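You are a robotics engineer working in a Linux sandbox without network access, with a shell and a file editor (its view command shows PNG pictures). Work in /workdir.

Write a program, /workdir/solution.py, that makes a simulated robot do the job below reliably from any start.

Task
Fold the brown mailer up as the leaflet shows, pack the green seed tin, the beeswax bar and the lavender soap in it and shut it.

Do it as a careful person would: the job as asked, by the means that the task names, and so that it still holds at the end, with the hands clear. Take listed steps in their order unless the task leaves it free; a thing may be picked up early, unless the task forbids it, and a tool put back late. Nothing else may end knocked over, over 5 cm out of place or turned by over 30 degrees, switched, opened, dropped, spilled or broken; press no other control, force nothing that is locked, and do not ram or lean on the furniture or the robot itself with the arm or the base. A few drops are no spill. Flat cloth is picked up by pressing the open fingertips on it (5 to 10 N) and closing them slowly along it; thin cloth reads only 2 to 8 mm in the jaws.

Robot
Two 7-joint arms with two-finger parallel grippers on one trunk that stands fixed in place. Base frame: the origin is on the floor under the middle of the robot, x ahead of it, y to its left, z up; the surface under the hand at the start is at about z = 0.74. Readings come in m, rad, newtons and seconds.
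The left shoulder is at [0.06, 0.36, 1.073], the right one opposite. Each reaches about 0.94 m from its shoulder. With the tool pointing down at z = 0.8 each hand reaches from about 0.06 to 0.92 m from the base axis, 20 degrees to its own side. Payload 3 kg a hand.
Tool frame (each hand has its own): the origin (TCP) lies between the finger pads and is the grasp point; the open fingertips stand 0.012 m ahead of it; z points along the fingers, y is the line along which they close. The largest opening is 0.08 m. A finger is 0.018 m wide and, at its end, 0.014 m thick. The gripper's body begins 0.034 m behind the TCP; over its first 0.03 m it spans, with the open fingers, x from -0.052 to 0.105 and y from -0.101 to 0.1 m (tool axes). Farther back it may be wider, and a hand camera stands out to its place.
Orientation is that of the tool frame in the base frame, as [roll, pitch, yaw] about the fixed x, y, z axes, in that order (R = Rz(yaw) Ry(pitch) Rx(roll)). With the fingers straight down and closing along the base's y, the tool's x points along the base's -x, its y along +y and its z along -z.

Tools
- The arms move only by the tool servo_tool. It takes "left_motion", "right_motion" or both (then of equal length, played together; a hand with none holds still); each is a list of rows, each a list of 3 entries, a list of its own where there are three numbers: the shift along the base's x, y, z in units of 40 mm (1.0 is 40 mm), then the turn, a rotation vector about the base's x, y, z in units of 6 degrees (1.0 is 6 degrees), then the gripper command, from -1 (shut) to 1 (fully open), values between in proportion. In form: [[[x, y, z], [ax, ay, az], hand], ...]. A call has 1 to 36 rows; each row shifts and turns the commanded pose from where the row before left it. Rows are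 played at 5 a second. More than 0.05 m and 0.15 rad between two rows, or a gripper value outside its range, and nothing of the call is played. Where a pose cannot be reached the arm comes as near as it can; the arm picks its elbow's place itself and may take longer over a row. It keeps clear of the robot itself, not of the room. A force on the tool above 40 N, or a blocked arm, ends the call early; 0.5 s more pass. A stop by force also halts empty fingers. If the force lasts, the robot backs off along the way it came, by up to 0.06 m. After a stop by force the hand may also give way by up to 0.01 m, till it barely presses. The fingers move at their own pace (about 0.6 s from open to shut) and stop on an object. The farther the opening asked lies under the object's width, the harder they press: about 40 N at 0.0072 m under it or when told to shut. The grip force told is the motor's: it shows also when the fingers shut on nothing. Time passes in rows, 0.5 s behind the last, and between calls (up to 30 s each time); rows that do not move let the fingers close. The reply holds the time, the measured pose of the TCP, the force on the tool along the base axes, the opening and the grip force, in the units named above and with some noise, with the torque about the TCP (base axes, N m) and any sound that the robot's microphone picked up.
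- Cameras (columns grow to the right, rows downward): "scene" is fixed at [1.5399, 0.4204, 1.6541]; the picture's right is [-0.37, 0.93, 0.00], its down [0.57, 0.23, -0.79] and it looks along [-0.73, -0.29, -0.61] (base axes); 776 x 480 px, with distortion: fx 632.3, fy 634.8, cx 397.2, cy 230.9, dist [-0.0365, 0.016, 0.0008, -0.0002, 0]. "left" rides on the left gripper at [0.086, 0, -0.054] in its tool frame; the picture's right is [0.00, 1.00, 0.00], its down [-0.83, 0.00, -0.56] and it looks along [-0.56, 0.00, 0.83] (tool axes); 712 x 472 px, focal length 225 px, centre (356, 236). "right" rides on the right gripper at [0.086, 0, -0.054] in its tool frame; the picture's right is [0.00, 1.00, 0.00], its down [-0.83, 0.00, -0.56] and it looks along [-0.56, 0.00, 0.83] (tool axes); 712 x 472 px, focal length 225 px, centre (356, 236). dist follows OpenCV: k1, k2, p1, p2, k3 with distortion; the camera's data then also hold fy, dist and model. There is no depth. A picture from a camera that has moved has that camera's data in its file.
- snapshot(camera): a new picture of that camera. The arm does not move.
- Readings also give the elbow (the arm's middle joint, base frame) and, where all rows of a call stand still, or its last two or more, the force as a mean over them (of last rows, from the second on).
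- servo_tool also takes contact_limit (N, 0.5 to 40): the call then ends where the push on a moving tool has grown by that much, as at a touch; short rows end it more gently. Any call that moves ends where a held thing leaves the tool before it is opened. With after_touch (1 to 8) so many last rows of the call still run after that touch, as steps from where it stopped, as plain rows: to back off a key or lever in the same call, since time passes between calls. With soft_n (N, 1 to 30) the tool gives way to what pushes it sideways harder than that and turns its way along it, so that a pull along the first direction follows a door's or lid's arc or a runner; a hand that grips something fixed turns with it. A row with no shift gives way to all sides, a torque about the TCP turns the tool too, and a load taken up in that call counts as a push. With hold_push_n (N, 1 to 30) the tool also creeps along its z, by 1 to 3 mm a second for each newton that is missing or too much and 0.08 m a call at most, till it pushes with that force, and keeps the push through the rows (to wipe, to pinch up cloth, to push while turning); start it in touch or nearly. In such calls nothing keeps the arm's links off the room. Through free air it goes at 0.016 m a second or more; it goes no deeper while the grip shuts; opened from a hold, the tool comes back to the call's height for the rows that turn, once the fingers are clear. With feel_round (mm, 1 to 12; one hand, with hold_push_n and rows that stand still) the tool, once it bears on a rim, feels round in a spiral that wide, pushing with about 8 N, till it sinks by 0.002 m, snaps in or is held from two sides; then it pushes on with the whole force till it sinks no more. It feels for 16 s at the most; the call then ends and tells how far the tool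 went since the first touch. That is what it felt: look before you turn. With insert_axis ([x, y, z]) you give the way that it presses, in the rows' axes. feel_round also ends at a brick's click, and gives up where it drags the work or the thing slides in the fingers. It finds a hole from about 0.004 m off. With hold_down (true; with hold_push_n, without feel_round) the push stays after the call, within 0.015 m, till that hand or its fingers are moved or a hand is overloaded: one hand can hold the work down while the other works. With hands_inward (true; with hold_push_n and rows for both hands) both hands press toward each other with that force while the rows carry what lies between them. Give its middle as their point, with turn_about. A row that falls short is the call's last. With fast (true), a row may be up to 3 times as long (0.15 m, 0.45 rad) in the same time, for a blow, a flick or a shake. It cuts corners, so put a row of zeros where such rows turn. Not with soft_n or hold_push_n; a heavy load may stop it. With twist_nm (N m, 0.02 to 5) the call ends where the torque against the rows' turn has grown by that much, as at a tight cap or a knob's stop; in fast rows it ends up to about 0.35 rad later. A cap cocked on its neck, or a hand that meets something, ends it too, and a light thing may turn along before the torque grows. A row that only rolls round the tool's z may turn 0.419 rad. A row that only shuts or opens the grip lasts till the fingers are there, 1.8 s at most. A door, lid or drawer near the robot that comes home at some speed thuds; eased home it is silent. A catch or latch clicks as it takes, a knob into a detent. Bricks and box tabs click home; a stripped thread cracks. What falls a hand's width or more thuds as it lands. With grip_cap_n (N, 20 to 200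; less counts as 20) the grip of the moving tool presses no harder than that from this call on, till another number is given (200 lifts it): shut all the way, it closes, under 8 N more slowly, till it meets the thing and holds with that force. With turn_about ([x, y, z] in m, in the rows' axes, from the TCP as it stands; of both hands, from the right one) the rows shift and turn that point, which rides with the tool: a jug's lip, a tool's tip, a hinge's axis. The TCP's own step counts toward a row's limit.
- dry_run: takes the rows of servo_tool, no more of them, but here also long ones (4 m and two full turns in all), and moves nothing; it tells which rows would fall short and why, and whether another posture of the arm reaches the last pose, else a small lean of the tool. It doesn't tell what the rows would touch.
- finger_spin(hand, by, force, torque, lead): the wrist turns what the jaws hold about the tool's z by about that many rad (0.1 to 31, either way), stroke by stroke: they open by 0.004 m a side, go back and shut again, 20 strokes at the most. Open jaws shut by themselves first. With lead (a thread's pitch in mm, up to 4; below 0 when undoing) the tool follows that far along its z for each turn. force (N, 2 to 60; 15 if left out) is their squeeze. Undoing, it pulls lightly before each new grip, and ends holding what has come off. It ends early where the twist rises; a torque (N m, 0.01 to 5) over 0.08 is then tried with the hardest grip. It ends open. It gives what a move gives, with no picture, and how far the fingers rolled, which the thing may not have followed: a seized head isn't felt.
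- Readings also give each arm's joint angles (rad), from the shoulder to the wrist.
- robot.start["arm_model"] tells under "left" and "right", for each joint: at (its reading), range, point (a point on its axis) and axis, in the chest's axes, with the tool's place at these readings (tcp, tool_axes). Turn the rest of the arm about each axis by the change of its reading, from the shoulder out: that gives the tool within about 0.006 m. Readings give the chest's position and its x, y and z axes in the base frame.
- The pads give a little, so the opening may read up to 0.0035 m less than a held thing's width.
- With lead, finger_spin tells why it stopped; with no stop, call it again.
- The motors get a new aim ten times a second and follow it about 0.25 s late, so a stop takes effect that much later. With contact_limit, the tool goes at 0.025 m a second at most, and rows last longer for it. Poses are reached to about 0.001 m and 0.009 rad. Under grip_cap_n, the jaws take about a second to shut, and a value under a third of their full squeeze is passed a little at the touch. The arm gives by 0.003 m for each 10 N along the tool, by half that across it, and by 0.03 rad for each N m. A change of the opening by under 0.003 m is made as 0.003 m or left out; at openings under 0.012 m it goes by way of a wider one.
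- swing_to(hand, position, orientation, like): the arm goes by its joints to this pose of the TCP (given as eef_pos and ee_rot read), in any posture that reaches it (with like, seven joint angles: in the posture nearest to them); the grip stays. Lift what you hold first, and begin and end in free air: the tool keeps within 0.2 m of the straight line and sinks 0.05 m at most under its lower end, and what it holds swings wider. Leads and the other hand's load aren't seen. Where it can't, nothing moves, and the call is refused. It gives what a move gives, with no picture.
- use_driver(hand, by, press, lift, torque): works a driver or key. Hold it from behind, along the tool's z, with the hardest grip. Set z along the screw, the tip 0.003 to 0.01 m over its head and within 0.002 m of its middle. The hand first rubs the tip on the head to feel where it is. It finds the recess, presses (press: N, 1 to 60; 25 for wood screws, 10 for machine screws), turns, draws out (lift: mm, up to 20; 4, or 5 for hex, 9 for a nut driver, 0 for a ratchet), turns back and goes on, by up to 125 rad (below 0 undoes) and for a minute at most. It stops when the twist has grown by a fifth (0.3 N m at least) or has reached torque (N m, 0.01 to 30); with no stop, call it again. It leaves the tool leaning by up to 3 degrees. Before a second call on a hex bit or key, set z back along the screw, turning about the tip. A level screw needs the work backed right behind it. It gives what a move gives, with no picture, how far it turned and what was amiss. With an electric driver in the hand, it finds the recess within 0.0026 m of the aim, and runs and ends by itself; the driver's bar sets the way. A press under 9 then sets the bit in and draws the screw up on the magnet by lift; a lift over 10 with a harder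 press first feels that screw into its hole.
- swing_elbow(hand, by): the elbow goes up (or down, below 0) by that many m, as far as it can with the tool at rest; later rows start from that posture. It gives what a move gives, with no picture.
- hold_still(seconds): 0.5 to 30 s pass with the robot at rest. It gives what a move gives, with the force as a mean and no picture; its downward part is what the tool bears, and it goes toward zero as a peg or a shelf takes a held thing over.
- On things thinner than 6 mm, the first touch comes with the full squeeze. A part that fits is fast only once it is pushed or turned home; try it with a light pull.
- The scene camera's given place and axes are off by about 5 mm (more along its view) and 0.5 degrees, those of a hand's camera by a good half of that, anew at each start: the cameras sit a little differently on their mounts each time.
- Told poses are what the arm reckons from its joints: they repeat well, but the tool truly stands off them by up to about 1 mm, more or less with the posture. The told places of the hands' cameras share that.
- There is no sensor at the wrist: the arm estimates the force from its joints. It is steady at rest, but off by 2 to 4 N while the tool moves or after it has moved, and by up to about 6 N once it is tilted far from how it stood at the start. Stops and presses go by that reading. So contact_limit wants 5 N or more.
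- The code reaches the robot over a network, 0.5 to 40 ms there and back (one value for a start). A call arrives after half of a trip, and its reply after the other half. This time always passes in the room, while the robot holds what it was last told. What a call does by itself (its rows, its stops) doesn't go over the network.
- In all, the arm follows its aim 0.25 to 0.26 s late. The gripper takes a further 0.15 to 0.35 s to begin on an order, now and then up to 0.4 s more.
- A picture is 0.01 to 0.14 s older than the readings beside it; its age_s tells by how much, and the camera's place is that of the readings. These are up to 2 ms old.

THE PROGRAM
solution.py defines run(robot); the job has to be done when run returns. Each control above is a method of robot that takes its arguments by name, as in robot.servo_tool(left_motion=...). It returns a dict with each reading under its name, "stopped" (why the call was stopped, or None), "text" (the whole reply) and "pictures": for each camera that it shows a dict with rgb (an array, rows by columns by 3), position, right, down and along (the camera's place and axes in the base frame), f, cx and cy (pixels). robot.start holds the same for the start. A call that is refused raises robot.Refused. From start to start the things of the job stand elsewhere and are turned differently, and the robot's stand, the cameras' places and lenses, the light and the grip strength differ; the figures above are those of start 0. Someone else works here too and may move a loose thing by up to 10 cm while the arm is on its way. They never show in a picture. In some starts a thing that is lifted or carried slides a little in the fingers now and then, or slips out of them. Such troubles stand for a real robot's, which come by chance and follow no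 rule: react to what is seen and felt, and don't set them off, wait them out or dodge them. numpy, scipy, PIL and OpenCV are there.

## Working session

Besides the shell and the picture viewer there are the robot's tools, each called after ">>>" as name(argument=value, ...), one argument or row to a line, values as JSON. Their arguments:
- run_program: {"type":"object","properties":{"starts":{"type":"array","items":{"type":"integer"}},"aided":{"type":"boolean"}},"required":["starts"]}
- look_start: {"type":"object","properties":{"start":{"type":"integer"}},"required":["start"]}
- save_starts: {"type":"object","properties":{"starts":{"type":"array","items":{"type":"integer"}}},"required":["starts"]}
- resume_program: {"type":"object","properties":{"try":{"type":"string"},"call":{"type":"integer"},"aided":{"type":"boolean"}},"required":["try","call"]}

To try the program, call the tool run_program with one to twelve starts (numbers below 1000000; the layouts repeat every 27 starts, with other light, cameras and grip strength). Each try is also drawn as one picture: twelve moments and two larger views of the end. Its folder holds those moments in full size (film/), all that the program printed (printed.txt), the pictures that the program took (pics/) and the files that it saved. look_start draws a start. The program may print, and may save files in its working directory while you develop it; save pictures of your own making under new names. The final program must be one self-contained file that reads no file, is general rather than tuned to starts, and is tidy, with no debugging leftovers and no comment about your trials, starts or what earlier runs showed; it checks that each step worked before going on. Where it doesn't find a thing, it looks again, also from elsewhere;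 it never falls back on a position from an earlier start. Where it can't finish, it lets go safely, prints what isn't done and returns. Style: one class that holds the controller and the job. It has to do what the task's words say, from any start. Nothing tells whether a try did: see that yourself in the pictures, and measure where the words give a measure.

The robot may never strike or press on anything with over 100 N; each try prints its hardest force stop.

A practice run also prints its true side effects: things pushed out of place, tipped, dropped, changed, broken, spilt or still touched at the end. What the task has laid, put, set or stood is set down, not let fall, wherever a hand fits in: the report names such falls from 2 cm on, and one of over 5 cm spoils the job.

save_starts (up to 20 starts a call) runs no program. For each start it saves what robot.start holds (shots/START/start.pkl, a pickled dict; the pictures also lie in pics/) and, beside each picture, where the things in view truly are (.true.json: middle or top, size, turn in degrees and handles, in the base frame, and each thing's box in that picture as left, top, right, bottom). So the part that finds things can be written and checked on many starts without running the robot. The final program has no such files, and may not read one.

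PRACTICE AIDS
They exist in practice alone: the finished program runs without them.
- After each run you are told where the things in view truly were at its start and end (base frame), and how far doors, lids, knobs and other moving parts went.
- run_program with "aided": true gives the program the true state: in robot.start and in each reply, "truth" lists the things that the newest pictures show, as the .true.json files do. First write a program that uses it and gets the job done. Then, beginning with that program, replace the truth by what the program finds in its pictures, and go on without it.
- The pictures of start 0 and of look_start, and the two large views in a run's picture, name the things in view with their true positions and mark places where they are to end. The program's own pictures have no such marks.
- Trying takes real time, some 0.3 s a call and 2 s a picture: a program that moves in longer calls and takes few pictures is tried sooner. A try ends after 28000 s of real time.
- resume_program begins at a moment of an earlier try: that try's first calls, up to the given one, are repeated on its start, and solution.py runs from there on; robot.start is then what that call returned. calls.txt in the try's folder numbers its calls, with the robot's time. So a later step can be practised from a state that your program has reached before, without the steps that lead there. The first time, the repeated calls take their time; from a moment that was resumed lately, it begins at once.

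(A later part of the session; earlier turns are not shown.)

```bash
cd /workdir && cat src/f_fold.py
```

```text
    # ------------------------------------------------------------------ poses about the mailer

    @staticmethod
    def finger_extent(axes, normal):
        """How far the shut fingertips reach from their middle along a direction."""
        return 9.6 * abs(normal @ axes[:, 0]) + 12 * abs(normal @ axes[:, 1])

    @staticmethod
    def on_wall(side, angle, radius, lean, x=0.0, camera=None, extent=8.0):
        """Fingertips against the outside of the front (-1) or back (1) wall, at a radius from its crease."""
        y = 51.5 + radius * cos(angle) + 1.5 * sin(angle) + extent * cos(lean)
        z = 1.5 + radius * sin(angle) - 1.5 * cos(angle) - extent * sin(lean)
        return np.array([x, side * y, z]), down(90 * side if camera is None else camera, lean * side), 0

    def on_ear(self, side, wall, wall_angle, angle, radius, height, axes):
        """Fingertips against the outside of an ear of the front (-1) or back (1) wall."""
        up = np.array([0, wall * cos(wall_angle), sin(wall_angle)])
        inward = np.array([0, -wall * sin(wall_angle), cos(wall_angle)])
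        out = np.array([side, 0, 0])
        normal = out * sin(angle) - inward * cos(angle)
        touch = (side * 90, wall * 51.5, 1.5) + up * height + radius * (out * cos(angle) + inward * sin(angle))
        return touch + normal * (1.5 + self.finger_extent(axes, normal)), axes, 0

    @staticmethod
    def tilted(side, tilt, pose):
        """A pose carried along as one side of the mailer is raised about the opposite edge of its floor."""
        spin, edge = turn(y=-side * tilt), np.array([-side * 93, 0, 0])
        return (edge + spin @ (pose[0] - edge), spin @ pose[1], *pose[2:])

    def on_flap(self, side, outer, bend, radius, lean, deeper=0.0, tilt=0.0, y=0.0, gap=0.0, out=0.0):
        """The back of a finger against a side flap's inner wall, which is bent against its outer wall."""
        x, z = (93.3, 1.5) + sum(length * np.array([cos(angle), sin(angle)]) for length, angle in (
            (58, outer), (6.9, outer + bend / 2), (radius, outer + bend), (1.5, outer + bend - 90)))
        axes = down(-90, 0, side * lean)
        touch = self.tilted(side, tilt, (np.array([side * x, y, z]), axes))[0]
        return touch + deeper * axes[:, 2] + (12 + gap / 2) * np.array([side * cos(lean), 0, -sin(lean)]) + (side * out, 0, 0), axes, gap

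    @staticmethod
    def astride(side, x, z, gap, lean=0.0):
        """The jaws astride a side wall, with the outer finger's pad at x and z."""
        return np.array([side * (x - gap / 2 * cos(lean)), 0, z + gap / 2 * sin(lean)]), down(-90, 0, side * lean)

    @staticmethod
    def on_lid(angle, height):
        """A point up the lid, which stands at an angle, and the ways up it and out of its inside."""
        up = np.array([0, -sin(angle - 1.5), cos(angle - 1.5)])
        return (0, 53, 59.5) + height * up, up, np.array([0, -up[2], up[1]])

    def on_wing(self, side, angle, height, radius, lid, swivel, out=0.0):
        """A corner of the fingertips against the outside of a wing."""
        point, _, forward = self.on_lid(lid, height)
        outward = np.array([side, 0, 0])
        normal = outward * sin(angle) - forward * cos(angle)
        axes = turn(z=side * swivel) @ down(90 - 90 * side, 0, 42 * side)
        corner = axes @ (np.tanh(4 * normal @ axes) * (9.6, 12, 0))
        touch = point + outward * (82 + out) + radius * (outward * cos(angle) + forward * sin(angle))
        return touch + corner + normal * (1.5 + self.finger_extent(axes, normal) - normal @ corner), axes, 0

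    def on_tuck(self, lid, angle, radius, lean, off=0.0, deeper=0.0):
        """An edge of the fingertips on the outside of the tuck flap."""
        _, along, inward = self.on_lid(lid + angle, 0)
        axes = down(-90, -lean)
        touch = self.on_lid(lid, 99.6)[0] + radius * along - (1.5 + off) * inward + (0, deeper, 0)
        return touch + axes @ (-9 * np.tanh(8 * inward @ axes[:, 0]), 0, 0.6), axes, 0

    def round_tuck(self, lid, angle, radius=30):
        """The jaws on both faces of the tuck flap, from its free edge."""
        along = self.on_lid(lid + angle, 0)[1]
        return self.on_lid(lid, 99.6)[0] + radius * along + (-40, 0, 0), down(180, 1.5 - lid - angle)

    def round_front(self, x, camera, lean=0.0, height=38.0):
        """The jaws on both faces of the front wall, from above."""
        angle = np.clip(self.angle("front"), 78, 92)
        return np.array([x, -51.5 - (height + 5) / np.tan(np.radians(angle)), height]), down(camera, angle - 90, lean)

    # ------------------------------------------------------------------ holding and moving the mailer

    def take_hold(self, hand, pose, *then):
        """Close the jaws on card at the pose that a function gives, after a close look."""
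        def back(distance):
            tip, axes = pose()
            return tip - distance * axes[:, 2], axes, 36

        self.come(hand, back(70), pose(), *then)
        self.look()
        self.work(hand, back(35))
        if self.work(hand, pose(), step=8, contact_limit=7):
            raise RuntimeError("the fingers came down on the card")
        self.grip(hand, 0)
        if not 1.2 < self.opening(hand) < 14:
            raise RuntimeError("the jaws missed the card")

    def hold_front(self, hand):
        side = SIDE[hand]
        self.take_hold(hand, lambda: self.round_front(-56 * side, 90 + 90 * side, -30 * side))

    def hold_side(self, hand):
        self.take_hold(hand, lambda: (np.array([-90.0 * SIDE[hand], -22, 42]), down(-90, -45)))

    def settle(self, poses, outline, yaw):
        """Carry the mailer by its front wall to where these poses can be taken, unless they can be here."""
        yaw = self.yaw if abs(wrap(self.yaw - yaw - 5)) < 18 else yaw
        place, yaw = self.station(poses, outline, yaw, self.centre)
        if np.linalg.norm(place - self.centre) < 13 and yaw == self.yaw:
            return
        self.park(*HANDS)
        by = wrap(yaw - self.yaw)
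        options = []
        for hand, camera in itertools.product(HANDS, (0, 180)):
            tip, axes = self.round_front(0, camera)
            way = [((place - self.centre) * t @ turn(z=self.yaw) + turn(z=by * t) @ tip + 7 * UP, turn(z=by * t) @ axes)
                   for t in np.linspace(0, 1, 7)]
            cost = self.posture(hand, [self.world(pose) for pose in way])[0]
            room = min(self.hand_room(*self.world(pose)) for pose in way)
            options.append((cost + 8 * max(0, 15 - room), hand, camera, way))
        _, hand, camera, way = min(options, key=lambda option: option[0])
        self.take_hold(hand, lambda: self.round_front(0, camera), *way)
        tip, axes = self.aim[hand]
        by, start = wrap(yaw - self.yaw), self.centre
        way = [(start + (place - start) * t + turn(z=by * t) @ (tip - start), turn(z=by * t) @ axes) for t in np.linspace(0, 1, 7)]
        stop = self.go(hand, *[raised(pose, 7) for pose in way], way[-1], step=14, sweep=4)
        if stop:
            raise RuntimeError(stop)
        self.state[:3] = *place[:2], self.yaw + by
        self.let_go(hand)
        self.park(hand)
        self.look()

    # ------------------------------------------------------------------ laying the blank out

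    def plan_work(self):
        """Choose where the blank is to lie. Returns the cells that have to be free of goods."""
        circle = [(233 * cos(angle), 37 + 233 * sin(angle), 0) for angle in range(0, 360, 15)]
        poses = {"right": [(PIVOT, down(-90, -8)), self.on_wall(-1, 1, 68, 3, 30), self.on_wall(-1, 1, 66, 0, 30, 0),
                           self.on_wall(-1, 55, 45, 22, 30), self.on_wall(-1, 135, 45, 24, 30)],
                 "left": [(np.array([-25, 12, 6]), down(90, 22)), self.on_wall(1, 8, 215, 42)]}
        self.work_place = place, yaw = self.station(poses, circle, 0, np.array([560, self.centre[1], 0]), GOODS)
        sides = self.station(self.roll_poses(1), FLAPS, -90, place, GOODS)[0]
        pivot = place + turn(z=yaw) @ PIVOT
        drag = pivot - self.world((PIVOT, np.eye(3)))[0]
        free = np.any([self.footprint(drag * t) for t in np.linspace(0, 1, 5)], 0)
        free |= self.stencil([self.oblong(110, 420, 210)], place, yaw)
        return free | (np.linalg.norm(GRID - pivot[:2], axis=2) < 233) | (np.linalg.norm(GRID - sides[:2], axis=2) < 222)

    def lay_out(self):
        """Pin the blank with one fingertip, drag it to its place and push it round the pin with the other hand."""
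        place, yaw = self.work_place
        goal = place + turn(z=yaw) @ PIVOT
        axes = down(-90, -8)
        for _ in range(10):
            pivot = self.world((PIVOT, axes))[0]
            drag, by = goal - pivot, wrap(yaw - self.yaw)
            if np.linalg.norm(drag) < 12 and abs(by) < 5:
                break
            if np.linalg.norm(self.aim["right"][0] - pivot) > 14:
                if self.aim["right"][0][2] < 15:
                    self.lift_off("right", 50)
                self.park("left")
                self.travel("right", (pivot + 70 * UP, axes, 0), (pivot, axes), (goal, axes))
                self.look()
                self.go("right", (self.world((PIVOT, axes))[0] + 6 * UP, axes), step=15)
                self.press("right", 7)
            elif np.linalg.norm(drag) >= 12:
                self.go("right", (self.aim["right"][0] + drag * (1.1, 1.1, 0), axes), step=6, hold_push_n=7, hold_down=True)
                self.state[:2] += drag[:2]
                self.look()
            else:
                self.push_round(by)
        if self.aim["right"][0][2] < 15:
            self.lift_off("right", 50)
        self.park(*HANDS)
        self.look()

    def push_round(self, by):
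        """One stroke of the left fingertips on an edge of the blank, round the pin of the right ones."""
        sense = np.sign(by)
        pin = self.pose("right")[0] * (1, 1, 0)
        edges = (((195, -46.5), (0, -1)), ((-195, 46.5), (0, 1)), ((81, 224), (1, 0)), ((-72, -108.7), (0, -1)), ((-137, -74), (-1, 0)))
        options = []
        for (point, normal), camera in itertools.product(edges, (45, 90, 135)):
            point, normal = (np.array([sense * x, y, 0]) @ turn(z=-self.yaw) for x, y in (point, normal))
            arm = self.centre + point - pin
            if np.cross(normal, arm)[2] * sense < 100:
                continue
            axes, way = down(camera), []
            for angle in np.linspace(0, by, int(abs(by) / 8) + 2):
                spin = turn(z=angle)
                tip = pin + spin @ (arm + normal * self.finger_extent(axes, spin @ normal)) + 1.2 * UP
                beside = abs(wrap(bearing(tip - pin) - camera)) < 75 and -25 < wrap(bearing(tip - pin) - 20) < 150
                if not beside or self.spare_reach("left", tip, axes) < 15 or self.hand_room(tip, axes) < 8:
                    break
                way.append((tip, axes, 0))
                reached = angle
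            if len(way) > 1:
                options.append((abs(reached), way, normal))
        if not options:
            raise RuntimeError("no edge of the blank is in reach")
        angle, way, normal = max(options, key=lambda option: option[0])
        start, end = ((pose[0] + 10 * turn(z=turned) @ normal, *pose[1:]) for pose, turned in ((way[0], 0), (way[-1], sense * angle)))
        self.travel("left", raised(start, 50), start, *way[::3])
        self.go("left", raised(start, 10), raised(start, 4), start, *way, end, raised(end, 20), raised(end, 90), step=12)
        self.state[:3] = *(pin + turn(z=sense * angle) @ (self.centre - pin))[:2], self.yaw + sense * angle
        self.look()

    # ------------------------------------------------------------------ front and back walls

    def pin(self, hand, x, y, axes, force, *then):
        """Come over a point of the mailer, look, and press it on the table."""
        low = np.array([x, y, 11.0]), axes, 0
        self.come(hand, raised(low, 80), low, *then)
        self.look()
        self.work(hand, raised(low, 40), low, step=15)
        self.press(hand, 8)
        if force > 8:
            self.press(hand, force)

    def fold_front(self):
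        """Rub the front wall's edge up off the table, then get under it and bend it well past upright."""
        self.pin("left", -25, 12, down(90, 22), 19)

        def rub(angle, radius=53.5):
            return self.on_wall(-1, angle, radius, -1, 30, 0, 12)

        def bend(angle, radius=45, lean=24):
            return self.on_wall(-1, angle, radius, lean, 30, extent=10)

        if self.angle("front") < 6:
            self.come("right", raised(rub(0.5, 66), 60), rub(0.5), rub(28))
            self.look()
            self.work("right", raised(rub(0.5, 66), 10), rub(0.5, 66), step=12)
            self.work("right", rub(0.5), rub(0.5), *map(rub, (4, 8, 15, 22, 28)), step=2.5)
            self.wait(3)
            self.work("right", rub(20, 57), rub(10, 70), raised(rub(10, 70), 40), step=6)
            self.expect({"front": 10})
        start = max(2, self.angle("front") - 20)
        way = [bend(*values) for values in ((2, 53.5, 3), (8, 53.5, 5), (16, 53.5, 8), (25, 52, 14), (35, 48, 20), (55, 45, 22),
                                            (75,), (90,), (105,), (120,), (130,), (138,)) if values[0] >= start]
        outside = bend(start, 70, 3)
        self.come("right", raised(outside, 50), outside, *way[::3])
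        self.work("right", raised(outside, 8), outside, step=12)
        self.work("right", *way, step=4.5)
        self.wait(6)
        self.work("right", *map(bend, (120, 100, 80, 60)), bend(60, 90), step=10)
        self.expect({"front": 80})
        self.lift_off("left", 70)
        self.park(*HANDS)
        self.look("front")

    def crease_back(self):
        """The lid is too limp to lift the back wall by, so hold that flat and swing the floor up instead."""
        def swung(angle, lean):
            return np.array([60, 51.5 - 103 * cos(angle) + 34 * sin(lean), 1.5 + 103 * sin(angle) + 34 * cos(lean)]), down(0, lean)

        way = [swung(*values) for values in ((10, -4), (20, -2), (35, 0), (50, 2), (65, 3), (80, 4), (90, 5), (96, 6))]
        presser = np.array([-65.0, 84, 6]), down(90, 22)
        self.settle({"right": [swung(0, -4), way[-1]], "left": [presser]}, BLANK, 0)
        self.pin("left", *presser[0][:2], presser[1], 18)
        self.take_hold("right", lambda: swung(0, -4), *way[1::2])
        stop = self.work("right", *way, step=8)
        if not stop:
            self.wait(10)
            stop = self.work("right", *way[-3:2:-1], step=8)
        if stop:
            raise RuntimeError(stop)
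        self.lift_off("left", 30)
        self.work("left", (np.array([-65, 130, 70]), presser[1]), (np.array([-65, 300, 90]), presser[1]))
        self.work("right", *way[2::-1], swung(0, -4), step=8)
        self.let_go("right", 40)
        self.expect({"front": 52, "back": 45})
        self.park(*HANDS)
        self.look("front", "back")

    def fold_walls(self):
< truncated lines 274-284 >
...ght": [(np.array([-10, -22, 3]), down(-90)), outside, front(90), front(150, 47, 35)],
                     "left": [back(8, 215), back(160, 47, 26)]}, BLANK, 0)
        self.pin("right", -10, -22, down(-90), 8, holder, outside, front(90), front(150))
        self.press("right", 19, holder)
        under = [back(8, 215), back(10, 150), back(15, 110), back(25, 75)]
        self.come("left", raised(under[0], 160), *under, back(90), back(160, 47, 26))
        self.work("left", *under)
        self.work("left", back(40, 55), *map(back, (55, 70, 85, 100, 115, 130, 138, 144, 150)), step=6)
        self.wait(2)
        self.lift_off("right", 14)
        self.work("right", (np.array([-10, -55, 70]), leaning), (np.array([0, -105, 75]), leaning), outside, step=12)
        self.work("left", back(148, 47, 34), back(152, 47, 30), back(156, 47, 28), back(160, 47, 26), step=3, sweep=2.5)
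        self.wait(12)
        self.work("left", back(148, 47, 34), back(134), step=6)
        self.work("right", front(42, 55, 26), front(60, 47, 34), *map(front, (75, 90, 110, 125, 135)),
                  front(143, 47, 40), front(149, 47, 37), front(154, 47, 35), step=5, sweep=3)
        self.wait(12)
        ease = ((130,), (110,), (90,), (70, 50, 34), (45, 65, 25))
        self.move([self.world(back(*values)) for values in ease], [self.world(front(*values)) for values in ease], step=10)
        self.move([self.world(back(30, 110, 35)), self.world(back(40, 200, 25))], [self.world(front(60, 110, 15))])
        self.expect({"front": 86, "back": 85, "lid": -17})
        self.expect({(ear, side): -11 for ear in ("front ear", "back ear") for side in (1, -1)})
        self.park(*HANDS)
        self.look("front", "back", "lid")

    # ------------------------------------------------------------------ ears and side walls

    def fold_ears(self, side):
        """Hold the front wall with one hand and bend both ears of a side in with the other."""
        hand = "right" if side > 0 else "left"

        def back(angle, radius, height, swivel, lean_y, lean_x, wall):
            return self.on_ear(side, 1, wall, angle, radius, height, down(-90 + side * swivel, lean_y, side * lean_x))

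        def front(angle, radius, height, lean_y, lean_x):
            return self.on_ear(side, -1, 87, angle, radius, height, down(-90, lean_y, side * lean_x))

        def beside(x, y, z, axes=down(-90 + side * 20, -2, 25 * side)):
            return np.array([side * x, y, z]), axes, 0

        behind = [beside(175, 30, 100), beside(160, 60, 30), beside(158, 81, 16), beside(135, 81, 15)]
        backs = [back(*values) for values in (
            (15, 43, 14, 20, 0, 25, 85), (30, 41, 14, 15, 2, 25, 88), (45, 40, 14, 5, 0, 25, 88), (60, 39, 14, 0, -8, 25, 88),
            (75, 38, 15, 0, -13, 23, 88), (90, 36, 16, 0, -14, 20, 88), (120, 33, 18, 0, -14, 10, 83),
            (140, 31, 21, 0, -14, 5, 76), (155, 31, 23, 0, -12, 2, 70), (165, 31, 25, 0, -10, 0, 66))]
        fronts = [front(*values) for values in (
            (-28, 38, 24, -3, 18), (0, 36, 24, -3, 18), (30, 35, 24, -3, 20), (60, 34, 24, -3, 22), (90, 34, 24, -3, 22),
            (120, 33, 24, 0, 16), (140, 33, 26, 0, 12), (155, 33, 28, 2, 10), (165, 33, 29, 3, 8))]
        poses = self.roll_poses(side)
        poses[hand] += [behind[2], backs[-1], fronts[0]]
        self.settle(poses, FLAPS, -90)
        self.hold_front(OTHER[hand])
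        self.come(hand, *behind, *backs[::3], *fronts[::4])
        self.look()
        if self.angle(("back ear", side)) < 80:
            self.work(hand, *behind[1:], step=12)
            self.work(hand, *backs, step=7)
            self.wait(10)
            self.work(hand, *backs[7:4:-1], beside(120, 8, 25, down(-90, -14, 20 * side)), beside(135, -20, 75, fronts[0][1]), step=9)
            self.expect({("back ear", side): 97, "back": 69})
        if self.angle(("front ear", side)) < 80:
            self.work(hand, raised(fronts[0], 50), fronts[0], step=15)
            self.work(hand, *fronts[1:], step=7)
            self.wait(10)
            self.work(hand, *fronts[6:3:-1], beside(120, -22, 30, fronts[4][1]), beside(135, -30, 100, fronts[4][1]), step=9)
            self.expect({("front ear", side): 98})
        self.let_go(OTHER[hand])
        self.park(*HANDS)
        self.look(("back ear", side), ("front ear", side), "back")

    def right_back_wall(self, hand):
        """Bending the ears has pushed the back wall out: pull it upright again by one of them."""
        side = -SIDE[hand]
        crease = np.array([0, 51.5, 1.5])

        def on_ear(wall):
            spin = turn(x=wall - 69)
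            return crease + spin @ (side * 86, -9.5, 40.5), spin @ down(-90, 8)

        wall = self.angle("back")
        self.come(hand, (*raised(on_ear(wall), 55), 28), on_ear(wall), on_ear(97))
        self.work(hand, on_ear(wall), step=10)
        self.grip(hand, 0, 20)
        self.work(hand, *map(on_ear, np.linspace(wall, 97, 4)), step=4, sweep=4)
        self.wait(8)
        self.grip(hand, 24)
        self.shift(hand, back=45, step=12)
        self.expect({"back": 85, ("back ear", side): 91})

    def roll_poses(self, side):
        hand = "right" if side > 0 else "left"
        return {hand: [self.on_flap(side, 0, 0, 56.4, 25, 10, 10, -22, out=15), self.astride(side, 96, 10, 20)],
                OTHER[hand]: [self.round_front(-56 * side, 90 + 90 * side, -30 * side)]}

    def roll_side(self, side):
        """Stand a side flap up, roll it over the ears and press its tab into the slot in the floor."""
        hand = "right" if side > 0 else "left"
        holder = OTHER[hand]
        self.settle(self.roll_poses(side), FLAPS, -90)
        self.hold_front(holder)
        if self.angle("back") < 82:
            self.right_back_wall(hand)

        def flap(*values, **named):
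            return self.on_flap(side, *values, **named)

        under = flap(0, 0, 56.4, 25, 10, 10, -22, out=15)
        if self.angle(("outer", side)) < 25:
            self.come(hand, raised(under, 70), under, flap(60, 40, 44, 18), self.astride(side, 96, 10, 20))
            self.look()
            hold = self.local(self.aim[holder][0]), turn(z=-self.yaw) @ self.aim[holder][1]
            self.move(**{hand: [self.world(under)], holder: [self.world(self.tilted(side, 10, hold))]}, step=12, sweep=2)
            lift = ((0, 0, 10, 10), (10, 2, 11, 7), (20, 8, 11, 3), (30, 15, 11, 0), (42, 24, 11, 0))
            self.move(**{hand: [self.world(flap(outer, bend, 56.4, 25, deeper, tilt, -22)) for outer, bend, deeper, tilt in lift],
                         holder: [self.world(self.tilted(side, values[3], hold)) for values in lift]}, step=6, sweep=1.2)
            over = ((52, 33, 22, -18), (62, 42, 18, -12), (75, 52, 12, -6), (88, 65, 6, 0), (92, 80, 3, 0))
            self.work(hand, *[flap(outer, bend, 44, lean, y=y) for outer, bend, lean, y in over], step=8)
            self.wait(5)
            self.work(hand, flap(75, 62, 44, 10), flap(60, 52, 44, 12), flap(45, 45, 44, 12), flap(45, 45, 44, 12, out=25), step=12)
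        else:
            self.come(hand, raised(flap(35, 45, 44, 12, out=35), 80), self.astride(side, 96, 10, 20))
            self.work(hand, flap(35, 45, 44, 12, out=35), step=12)
        self.work(hand, flap(45, 45, 44, 12, out=25, gap=54), step=12)
        self.grip(hand, 54)
        self.work(hand, *[flap(outer, bend, 46, 12, gap=54) for outer, bend in ((50, 50), (62, 55), (78, 65), (88, 78))], step=8)
        self.work(hand, self.astride(side, 103, 50, 54, 12), self.astride(side, 96.5, 48, 54, 12), step=4)
        for x, z, gap, lean in ((96.5, 38, 52, 6), (96.5, 30, 42, 0), (96.5, 24, 32, 0), (96, 21, 22, 0), (96, 21, 15, 0)):
            self.insist(hand, self.astride(side, x, z, gap, lean), step=4)
            self.grip(hand, gap)
        self.insist(hand, self.astride(side, 95.5, 21, 10), step=4)
        self.grip(hand, 0, 20)
        self.insist(hand, self.astride(side, 95.5, 7, 10), step=1.5)
        self.grip(hand, 24)
        upright = down(-90)
        self.work(hand, (np.array([side * 90, 0, 30]), upright), (np.array([side * 88, 0, 85]), upright), step=10)
        self.grip(hand, 0)
        self.work(hand, (np.array([side * 88, 0, 65]), upright), step=10)
        self.work(hand, (np.array([side * 88, 0, 55]), upright), step=1.5)
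        self.work(hand, (np.array([side * 88, 0, 100]), upright), step=12)
        self.expect({("outer", side): 90, ("top", side): 90, ("inner", side): 90, "front": 88, "back": 88,
                     ("front ear", side): 90, ("back ear", side): 90})
        self.let_go(holder)
        self.park(*HANDS)
        self.look(("outer", side))

    def insist(self, hand, pose, **options):
        """Go to a pose about the mailer, also where the card slides in the jaws on the way."""
        for _ in range(4):
            if not self.work(hand, pose, **options):
                return

    # ------------------------------------------------------------------ the lid

    def fold_wing(self, side):
        """Hold the far side wall and bend a wing round until it springs back to just inside square."""
        hand = "right" if side > 0 else "left"
        lid = self.angle("lid")

        def wing(*values, **named):
            return self.on_wing(side, *values, **named)

        start = min(-25, self.angle(("wing", side)) - 25)
        behind = [wing(start, 48, 38, lid, 0, out=45), wing(start, 48, 38, lid, 0)]
        way = [wing(*values) for values in (
            (10, 48, 38, lid + 4, 0), (30, 45, 37, lid + 10, -5), (55, 40, 35, lid + 12, -20), (90, 34, 33, -10, -45),
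            (120, 30, 32, -20, -62), (140, 30, 32, -27, -72), (150, 30, 32, -31, -78), (154, 30, 32, -33, -79))]
        self.settle({hand: [behind[0], way[3], way[-1]], OTHER[hand]: [(np.array([-90 * side, -22, 42]), down(-90, -45))]}, BOX, -90)
        self.hold_side(OTHER[hand])
        self.come(hand, (np.array([side * 200, -20, 140]), behind[0][1], 0), *behind, *way[1::2])
        self.look()
        self.work(hand, behind[0])
        self.work(hand, behind[1], *way, step=8)
        self.wait(10)
        clear = wing(75, 34, 38, -20, -45)
        self.work(hand, way[5], way[4], wing(90, 34, 33, -20, -45), clear, step=10)
        self.work(hand, (clear[0] + (side * 60, -60, 30), clear[1]))
        self.expect({("wing", side): 96})
        self.let_go(OTHER[hand], 32)
        self.park(*HANDS)
        self.look(("wing", side), "lid")

    def fold_tuck(self):
        """Take the tuck flap by its faces and turn it forward."""
        way = [self.round_tuck(*values) for values in ((-28, 25), (-30, 50), (-30, 75), (-30, 90), (-30, 100))]
        self.hold_side("right")
        self.take_hold("left", lambda: self.round_tuck(self.angle("lid"), self.angle("tuck")), *way[::2])
        self.work("left", *way, step=8, sweep=4.5)
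        self.wait(8)
        self.work("left", self.round_tuck(-28, 80), self.round_tuck(-26, 60), step=8, sweep=4.5)
        self.let_go("left")
        self.expect({"tuck": 53})
        self.let_go("right", 32)
        self.park(*HANDS)
        self.look("tuck", "lid")

    def shut(self):
        """Bring the lid down with one hand, steady it with the other while the flap is tucked in, and press it home."""
        def stop(z, y=64.5):
            return np.array([0, y, z]), down(90, 2), 0

        def on_top(z):
            return np.array([0, -37, z]), down(-90, -25), 0

        self.settle({"right": [self.on_tuck(-17, 53, 30, 0, 50), self.on_tuck(52, 118, 30, 30), on_top(60)],
                     "left": [stop(11), stop(130, 100)]}, BOX, 0)
        lid, tuck = self.angle("lid"), self.angle("tuck")
        sweep = [self.on_tuck(*values) for values in ((lid, tuck, 34, 0), (lid + 8, tuck + 9, 34, 0), (4, 70, 34, 0), (20, 76, 34, 0),
                                                      (35, 78, 34, 0), (45, 78, 34, 10), (50, 78, 32, 15))]
        self.come("right", raised(self.on_tuck(lid, tuck, 30, 0, 15), 40), *sweep[::2], self.on_tuck(52, 118, 30, 30), on_top(60))
        self.work("right", self.on_tuck(lid, tuck, 30, 0, 15))
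        self.work("right", *sweep, step=8)
        self.expect({"lid": 45, "tuck": 78})
        self.come("left", stop(130, 120), stop(11))
        self.look()
        self.work("left", stop(90, 78), step=20)
        self.work("left", stop(44, 78), stop(44), stop(34), step=5)
        lag = 0.0
        for values, z in (((52, 95, 30, 25), 34), ((52, 110, 30, 30), 34), ((52, 118, 30, 30), 34), ((52, 118, 30, 30), 34),
                          ((57, 117, 28, 30), 29.5), ((62, 115, 26, 30), 25), ((66, 113, 25, 30), 21.5), ((69, 111, 24, 30), 19)):
            self.move([self.world(stop(z))], [self.world(self.on_tuck(*values, deeper=lag))], step=4)
            give = {hand: self.local(self.pose(hand)[0]) - self.local(self.aim[hand][0]) for hand in HANDS}
            lag = give["left"][1] - give["right"][1]
        toward = turn(z=self.yaw)[:, 1]
        self.shift("right", -18 * toward, step=4)
        self.shift("right", -22 * toward + 40 * UP, step=10)
        self.work("left", stop(11), step=3)
        self.work("right", on_top(110))
        self.work("right", on_top(85), step=8)
        self.work("right", on_top(60), step=2.5)
        self.work("left", stop(11, 72), stop(100, 85), step=20)
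        self.wait(5)
        self.work("right", on_top(75), step=3)
        self.work("right", on_top(120))
        self.expect({"lid": 91, "tuck": 92})
        self.park(*HANDS)
        self.look("lid")

    # ------------------------------------------------------------------ the job

    def steps(self):
        """The job in the leaflet's order: what each step is, how it is done and how to tell that it is."""
        def laid_out():
            return abs(wrap(self.yaw - self.work_place[1])) < 9 and np.linalg.norm(self.centre - self.work_place[0]) < 25

        def within(low, high, *creases):
            return lambda: all(low < self.angle(crease) < high for crease in creases)

        yield "laying the blank out", self.lay_out, laid_out
        yield "raising the front wall", self.fold_front, within(68, 100, "front")
        yield "creasing the back wall", self.crease_back, within(28, 100, "back")
        yield "standing both walls up", self.fold_walls, within(79, 100, "front", "back")
        for side in (1, -1):
            yield "folding the ears in", lambda: self.fold_ears(side), within(84, 125, ("front ear", side), ("back ear", side))
        for side in (-1, 1):
            yield "locking a side wall", lambda: self.roll_side(side), within(82, 98, ("outer", side))
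        for side in (1, -1):
            yield "folding a wing", lambda: self.fold_wing(side), within(90, 115, ("wing", side))
        yield "folding the tuck flap", self.fold_tuck, within(35, 90, "tuck")
        for name in PLACES:
            yield "packing the " + name, lambda: self.pack(name), lambda: name in self.packed
        yield "shutting the lid", self.shut, within(86, 100, "lid")
```

```bash
cd /workdir; ls; ls runs | tail -20
```

```text
__pycache__
arm.py
build.sh
card.py
exp_all.py
exp_close.py
exp_close2.py
exp_ears.py
exp_pack.py
exp_side2.py
exp_sides.py
exp_tuck.py
exp_walls.py
exp_wings.py
geo.py
job.py
last.sh
lib.py
ov.py
pics
rect.py
runs
shots
solution.py
src
start0
t.py
t0.py
tab.py
tab2.py
042_start14
043_start14
044_start14
045_start14
046_start14
047_start14
048_start14
049_start14
050_start14
051_start14
052_start14
053_start14
054_start14
055_start14
056_start14
057_start14
058_start14
059_start14
060_start14
061_start14
```

```bash
cd /workdir && sed -n 270,288p src/f_fold.py; cat t0.py; cat last.sh; ls runs/061_start14 runs/061_start14/pics | head -40; ls shots/14 shots/14/pics
```

```text
        self.park(*HANDS)
        self.look("front", "back")

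    def fold_walls(self):
        """Bend the back wall and then the front wall so far over that they spring back to upright."""
        def back(angle, radius=47, lean=42):
            return self.on_wall(1, angle, radius, lean)

        def front(angle, radius=47, lean=42):
            return self.on_wall(-1, angle, radius, lean)

        leaning = down(-90, -22)
        holder = np.array([-10.0, -22, 14]), leaning
        outside = front(32, 70, 22)
        self.settle({"right": [(np.array([-10, -22, 3]), down(-90)), outside, front(90), front(150, 47, 35)],
                     "left": [back(8, 215), back(160, 47, 26)]}, BLANK, 0)
        self.pin("right", -10, -22, down(-90), 8, holder, outside, front(90), front(150))
        self.press("right", 19, holder)
        under = [back(8, 215), back(10, 150), back(15, 110), back(25, 75)]
import pickle,numpy as np,cv2,json,sys,time,types,warnings
from job import *
np.set_printoptions(precision=1,suppress=True,linewidth=200)
def truth(s):
    T={}
    for c in('scene','left','right'):
        for t in json.load(open(f'shots/{s}/pics/000_{c}.true.json'))['things']: T[t['name']]=t
    return T
class J(MailerJob):
    def match(s,*a): r=super().match(*a); s.sc=r[0]; return r
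if __name__=='__main__':
  ims=[]
  for s in (list(map(int,sys.argv[1:])) or range(27)):
    t=time.time(); S=pickle.load(open(f'shots/{s}/start.pkl','rb')); T=truth(s); j=J(types.SimpleNamespace(start=S))
    V=[j.view(c,p) for c,p in S['pictures'].items()]
    ok=j.find_blank(V); m=T['brown mailer']; o=f"{s:2} {j.sc:.2f} {j.state[:2]-np.array(m['centre'][:2])*1000} {wrap(j.yaw-m['yaw']):.0f}"
    j.map_table(V); o+=f' | leaf {j.sc:.2f}'
    if j.leaflet and 'mailer leaflet' in T:
        l=T['mailer leaflet']; R=turn(z=j.leaflet[1]); o+=f" {(R.T@(j.leaflet[0]+R@[0,96.5,0]-np.array(l['centre'])*1000))[:2]} {wrap(j.leaflet[1]-l['yaw']):.0f}"
    for n in GOODS:
        g=j.find_good(n,V,j.support>0); o+=f' | {j.sc:.2f}'
        if g: g=j.fit_good(n,V,*g)
        if g and n in T: o+=f" {g[0][:2]-np.array(T[n]['centre'][:2])*1000} {wrap(2*(g[1]-T[n]['yaw']))/2:.0f}"
    print(o,f'{time.time()-t:.0f}s')
    im=np.dstack([j.bare*200,(j.support>0)*120,j.unknown*255]).astype('u1')
    if j.leaflet: im[j.stencil([j.oblong(420,6)],*j.leaflet)]=255
    im=im[::-1,::-1].copy(); cv2.putText(im,str(s),(3,25),0,1,(0,255,255),2); ims.append(cv2.resize(im,None,fx=.66,fy=.66,interpolation=cv2.INTER_AREA))
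  ims+=[ims[0]*0]*(-len(ims)%6); cv2.imwrite('pics/o.png',np.vstack([np.hstack(ims[i:i+6]) for i in range(0,len(ims),6)]))
#!/bin/bash
d=$(ls -d /workdir/runs/* | sort -V | tail -1); echo $d; cat $d/log.txt | cut -c1-${1:-200}
runs/061_start14:
calls.txt
film
film.png
joints.txt
log.txt
pics
printed.txt
solution.py

runs/061_start14/pics:
455_scene.json
455_scene.png
457_scene.json
457_scene.png
467_scene.json
467_scene.png
478_scene.json
478_scene.png
495_scene.json
495_scene.png
497_scene.json
497_scene.png
shots/14:
pics
start.pkl

shots/14/pics:
000_left.json
000_left.png
000_left.true.json
000_right.json
000_right.png
000_right.true.json
000_scene.json
000_scene.png
000_scene.true.json
```

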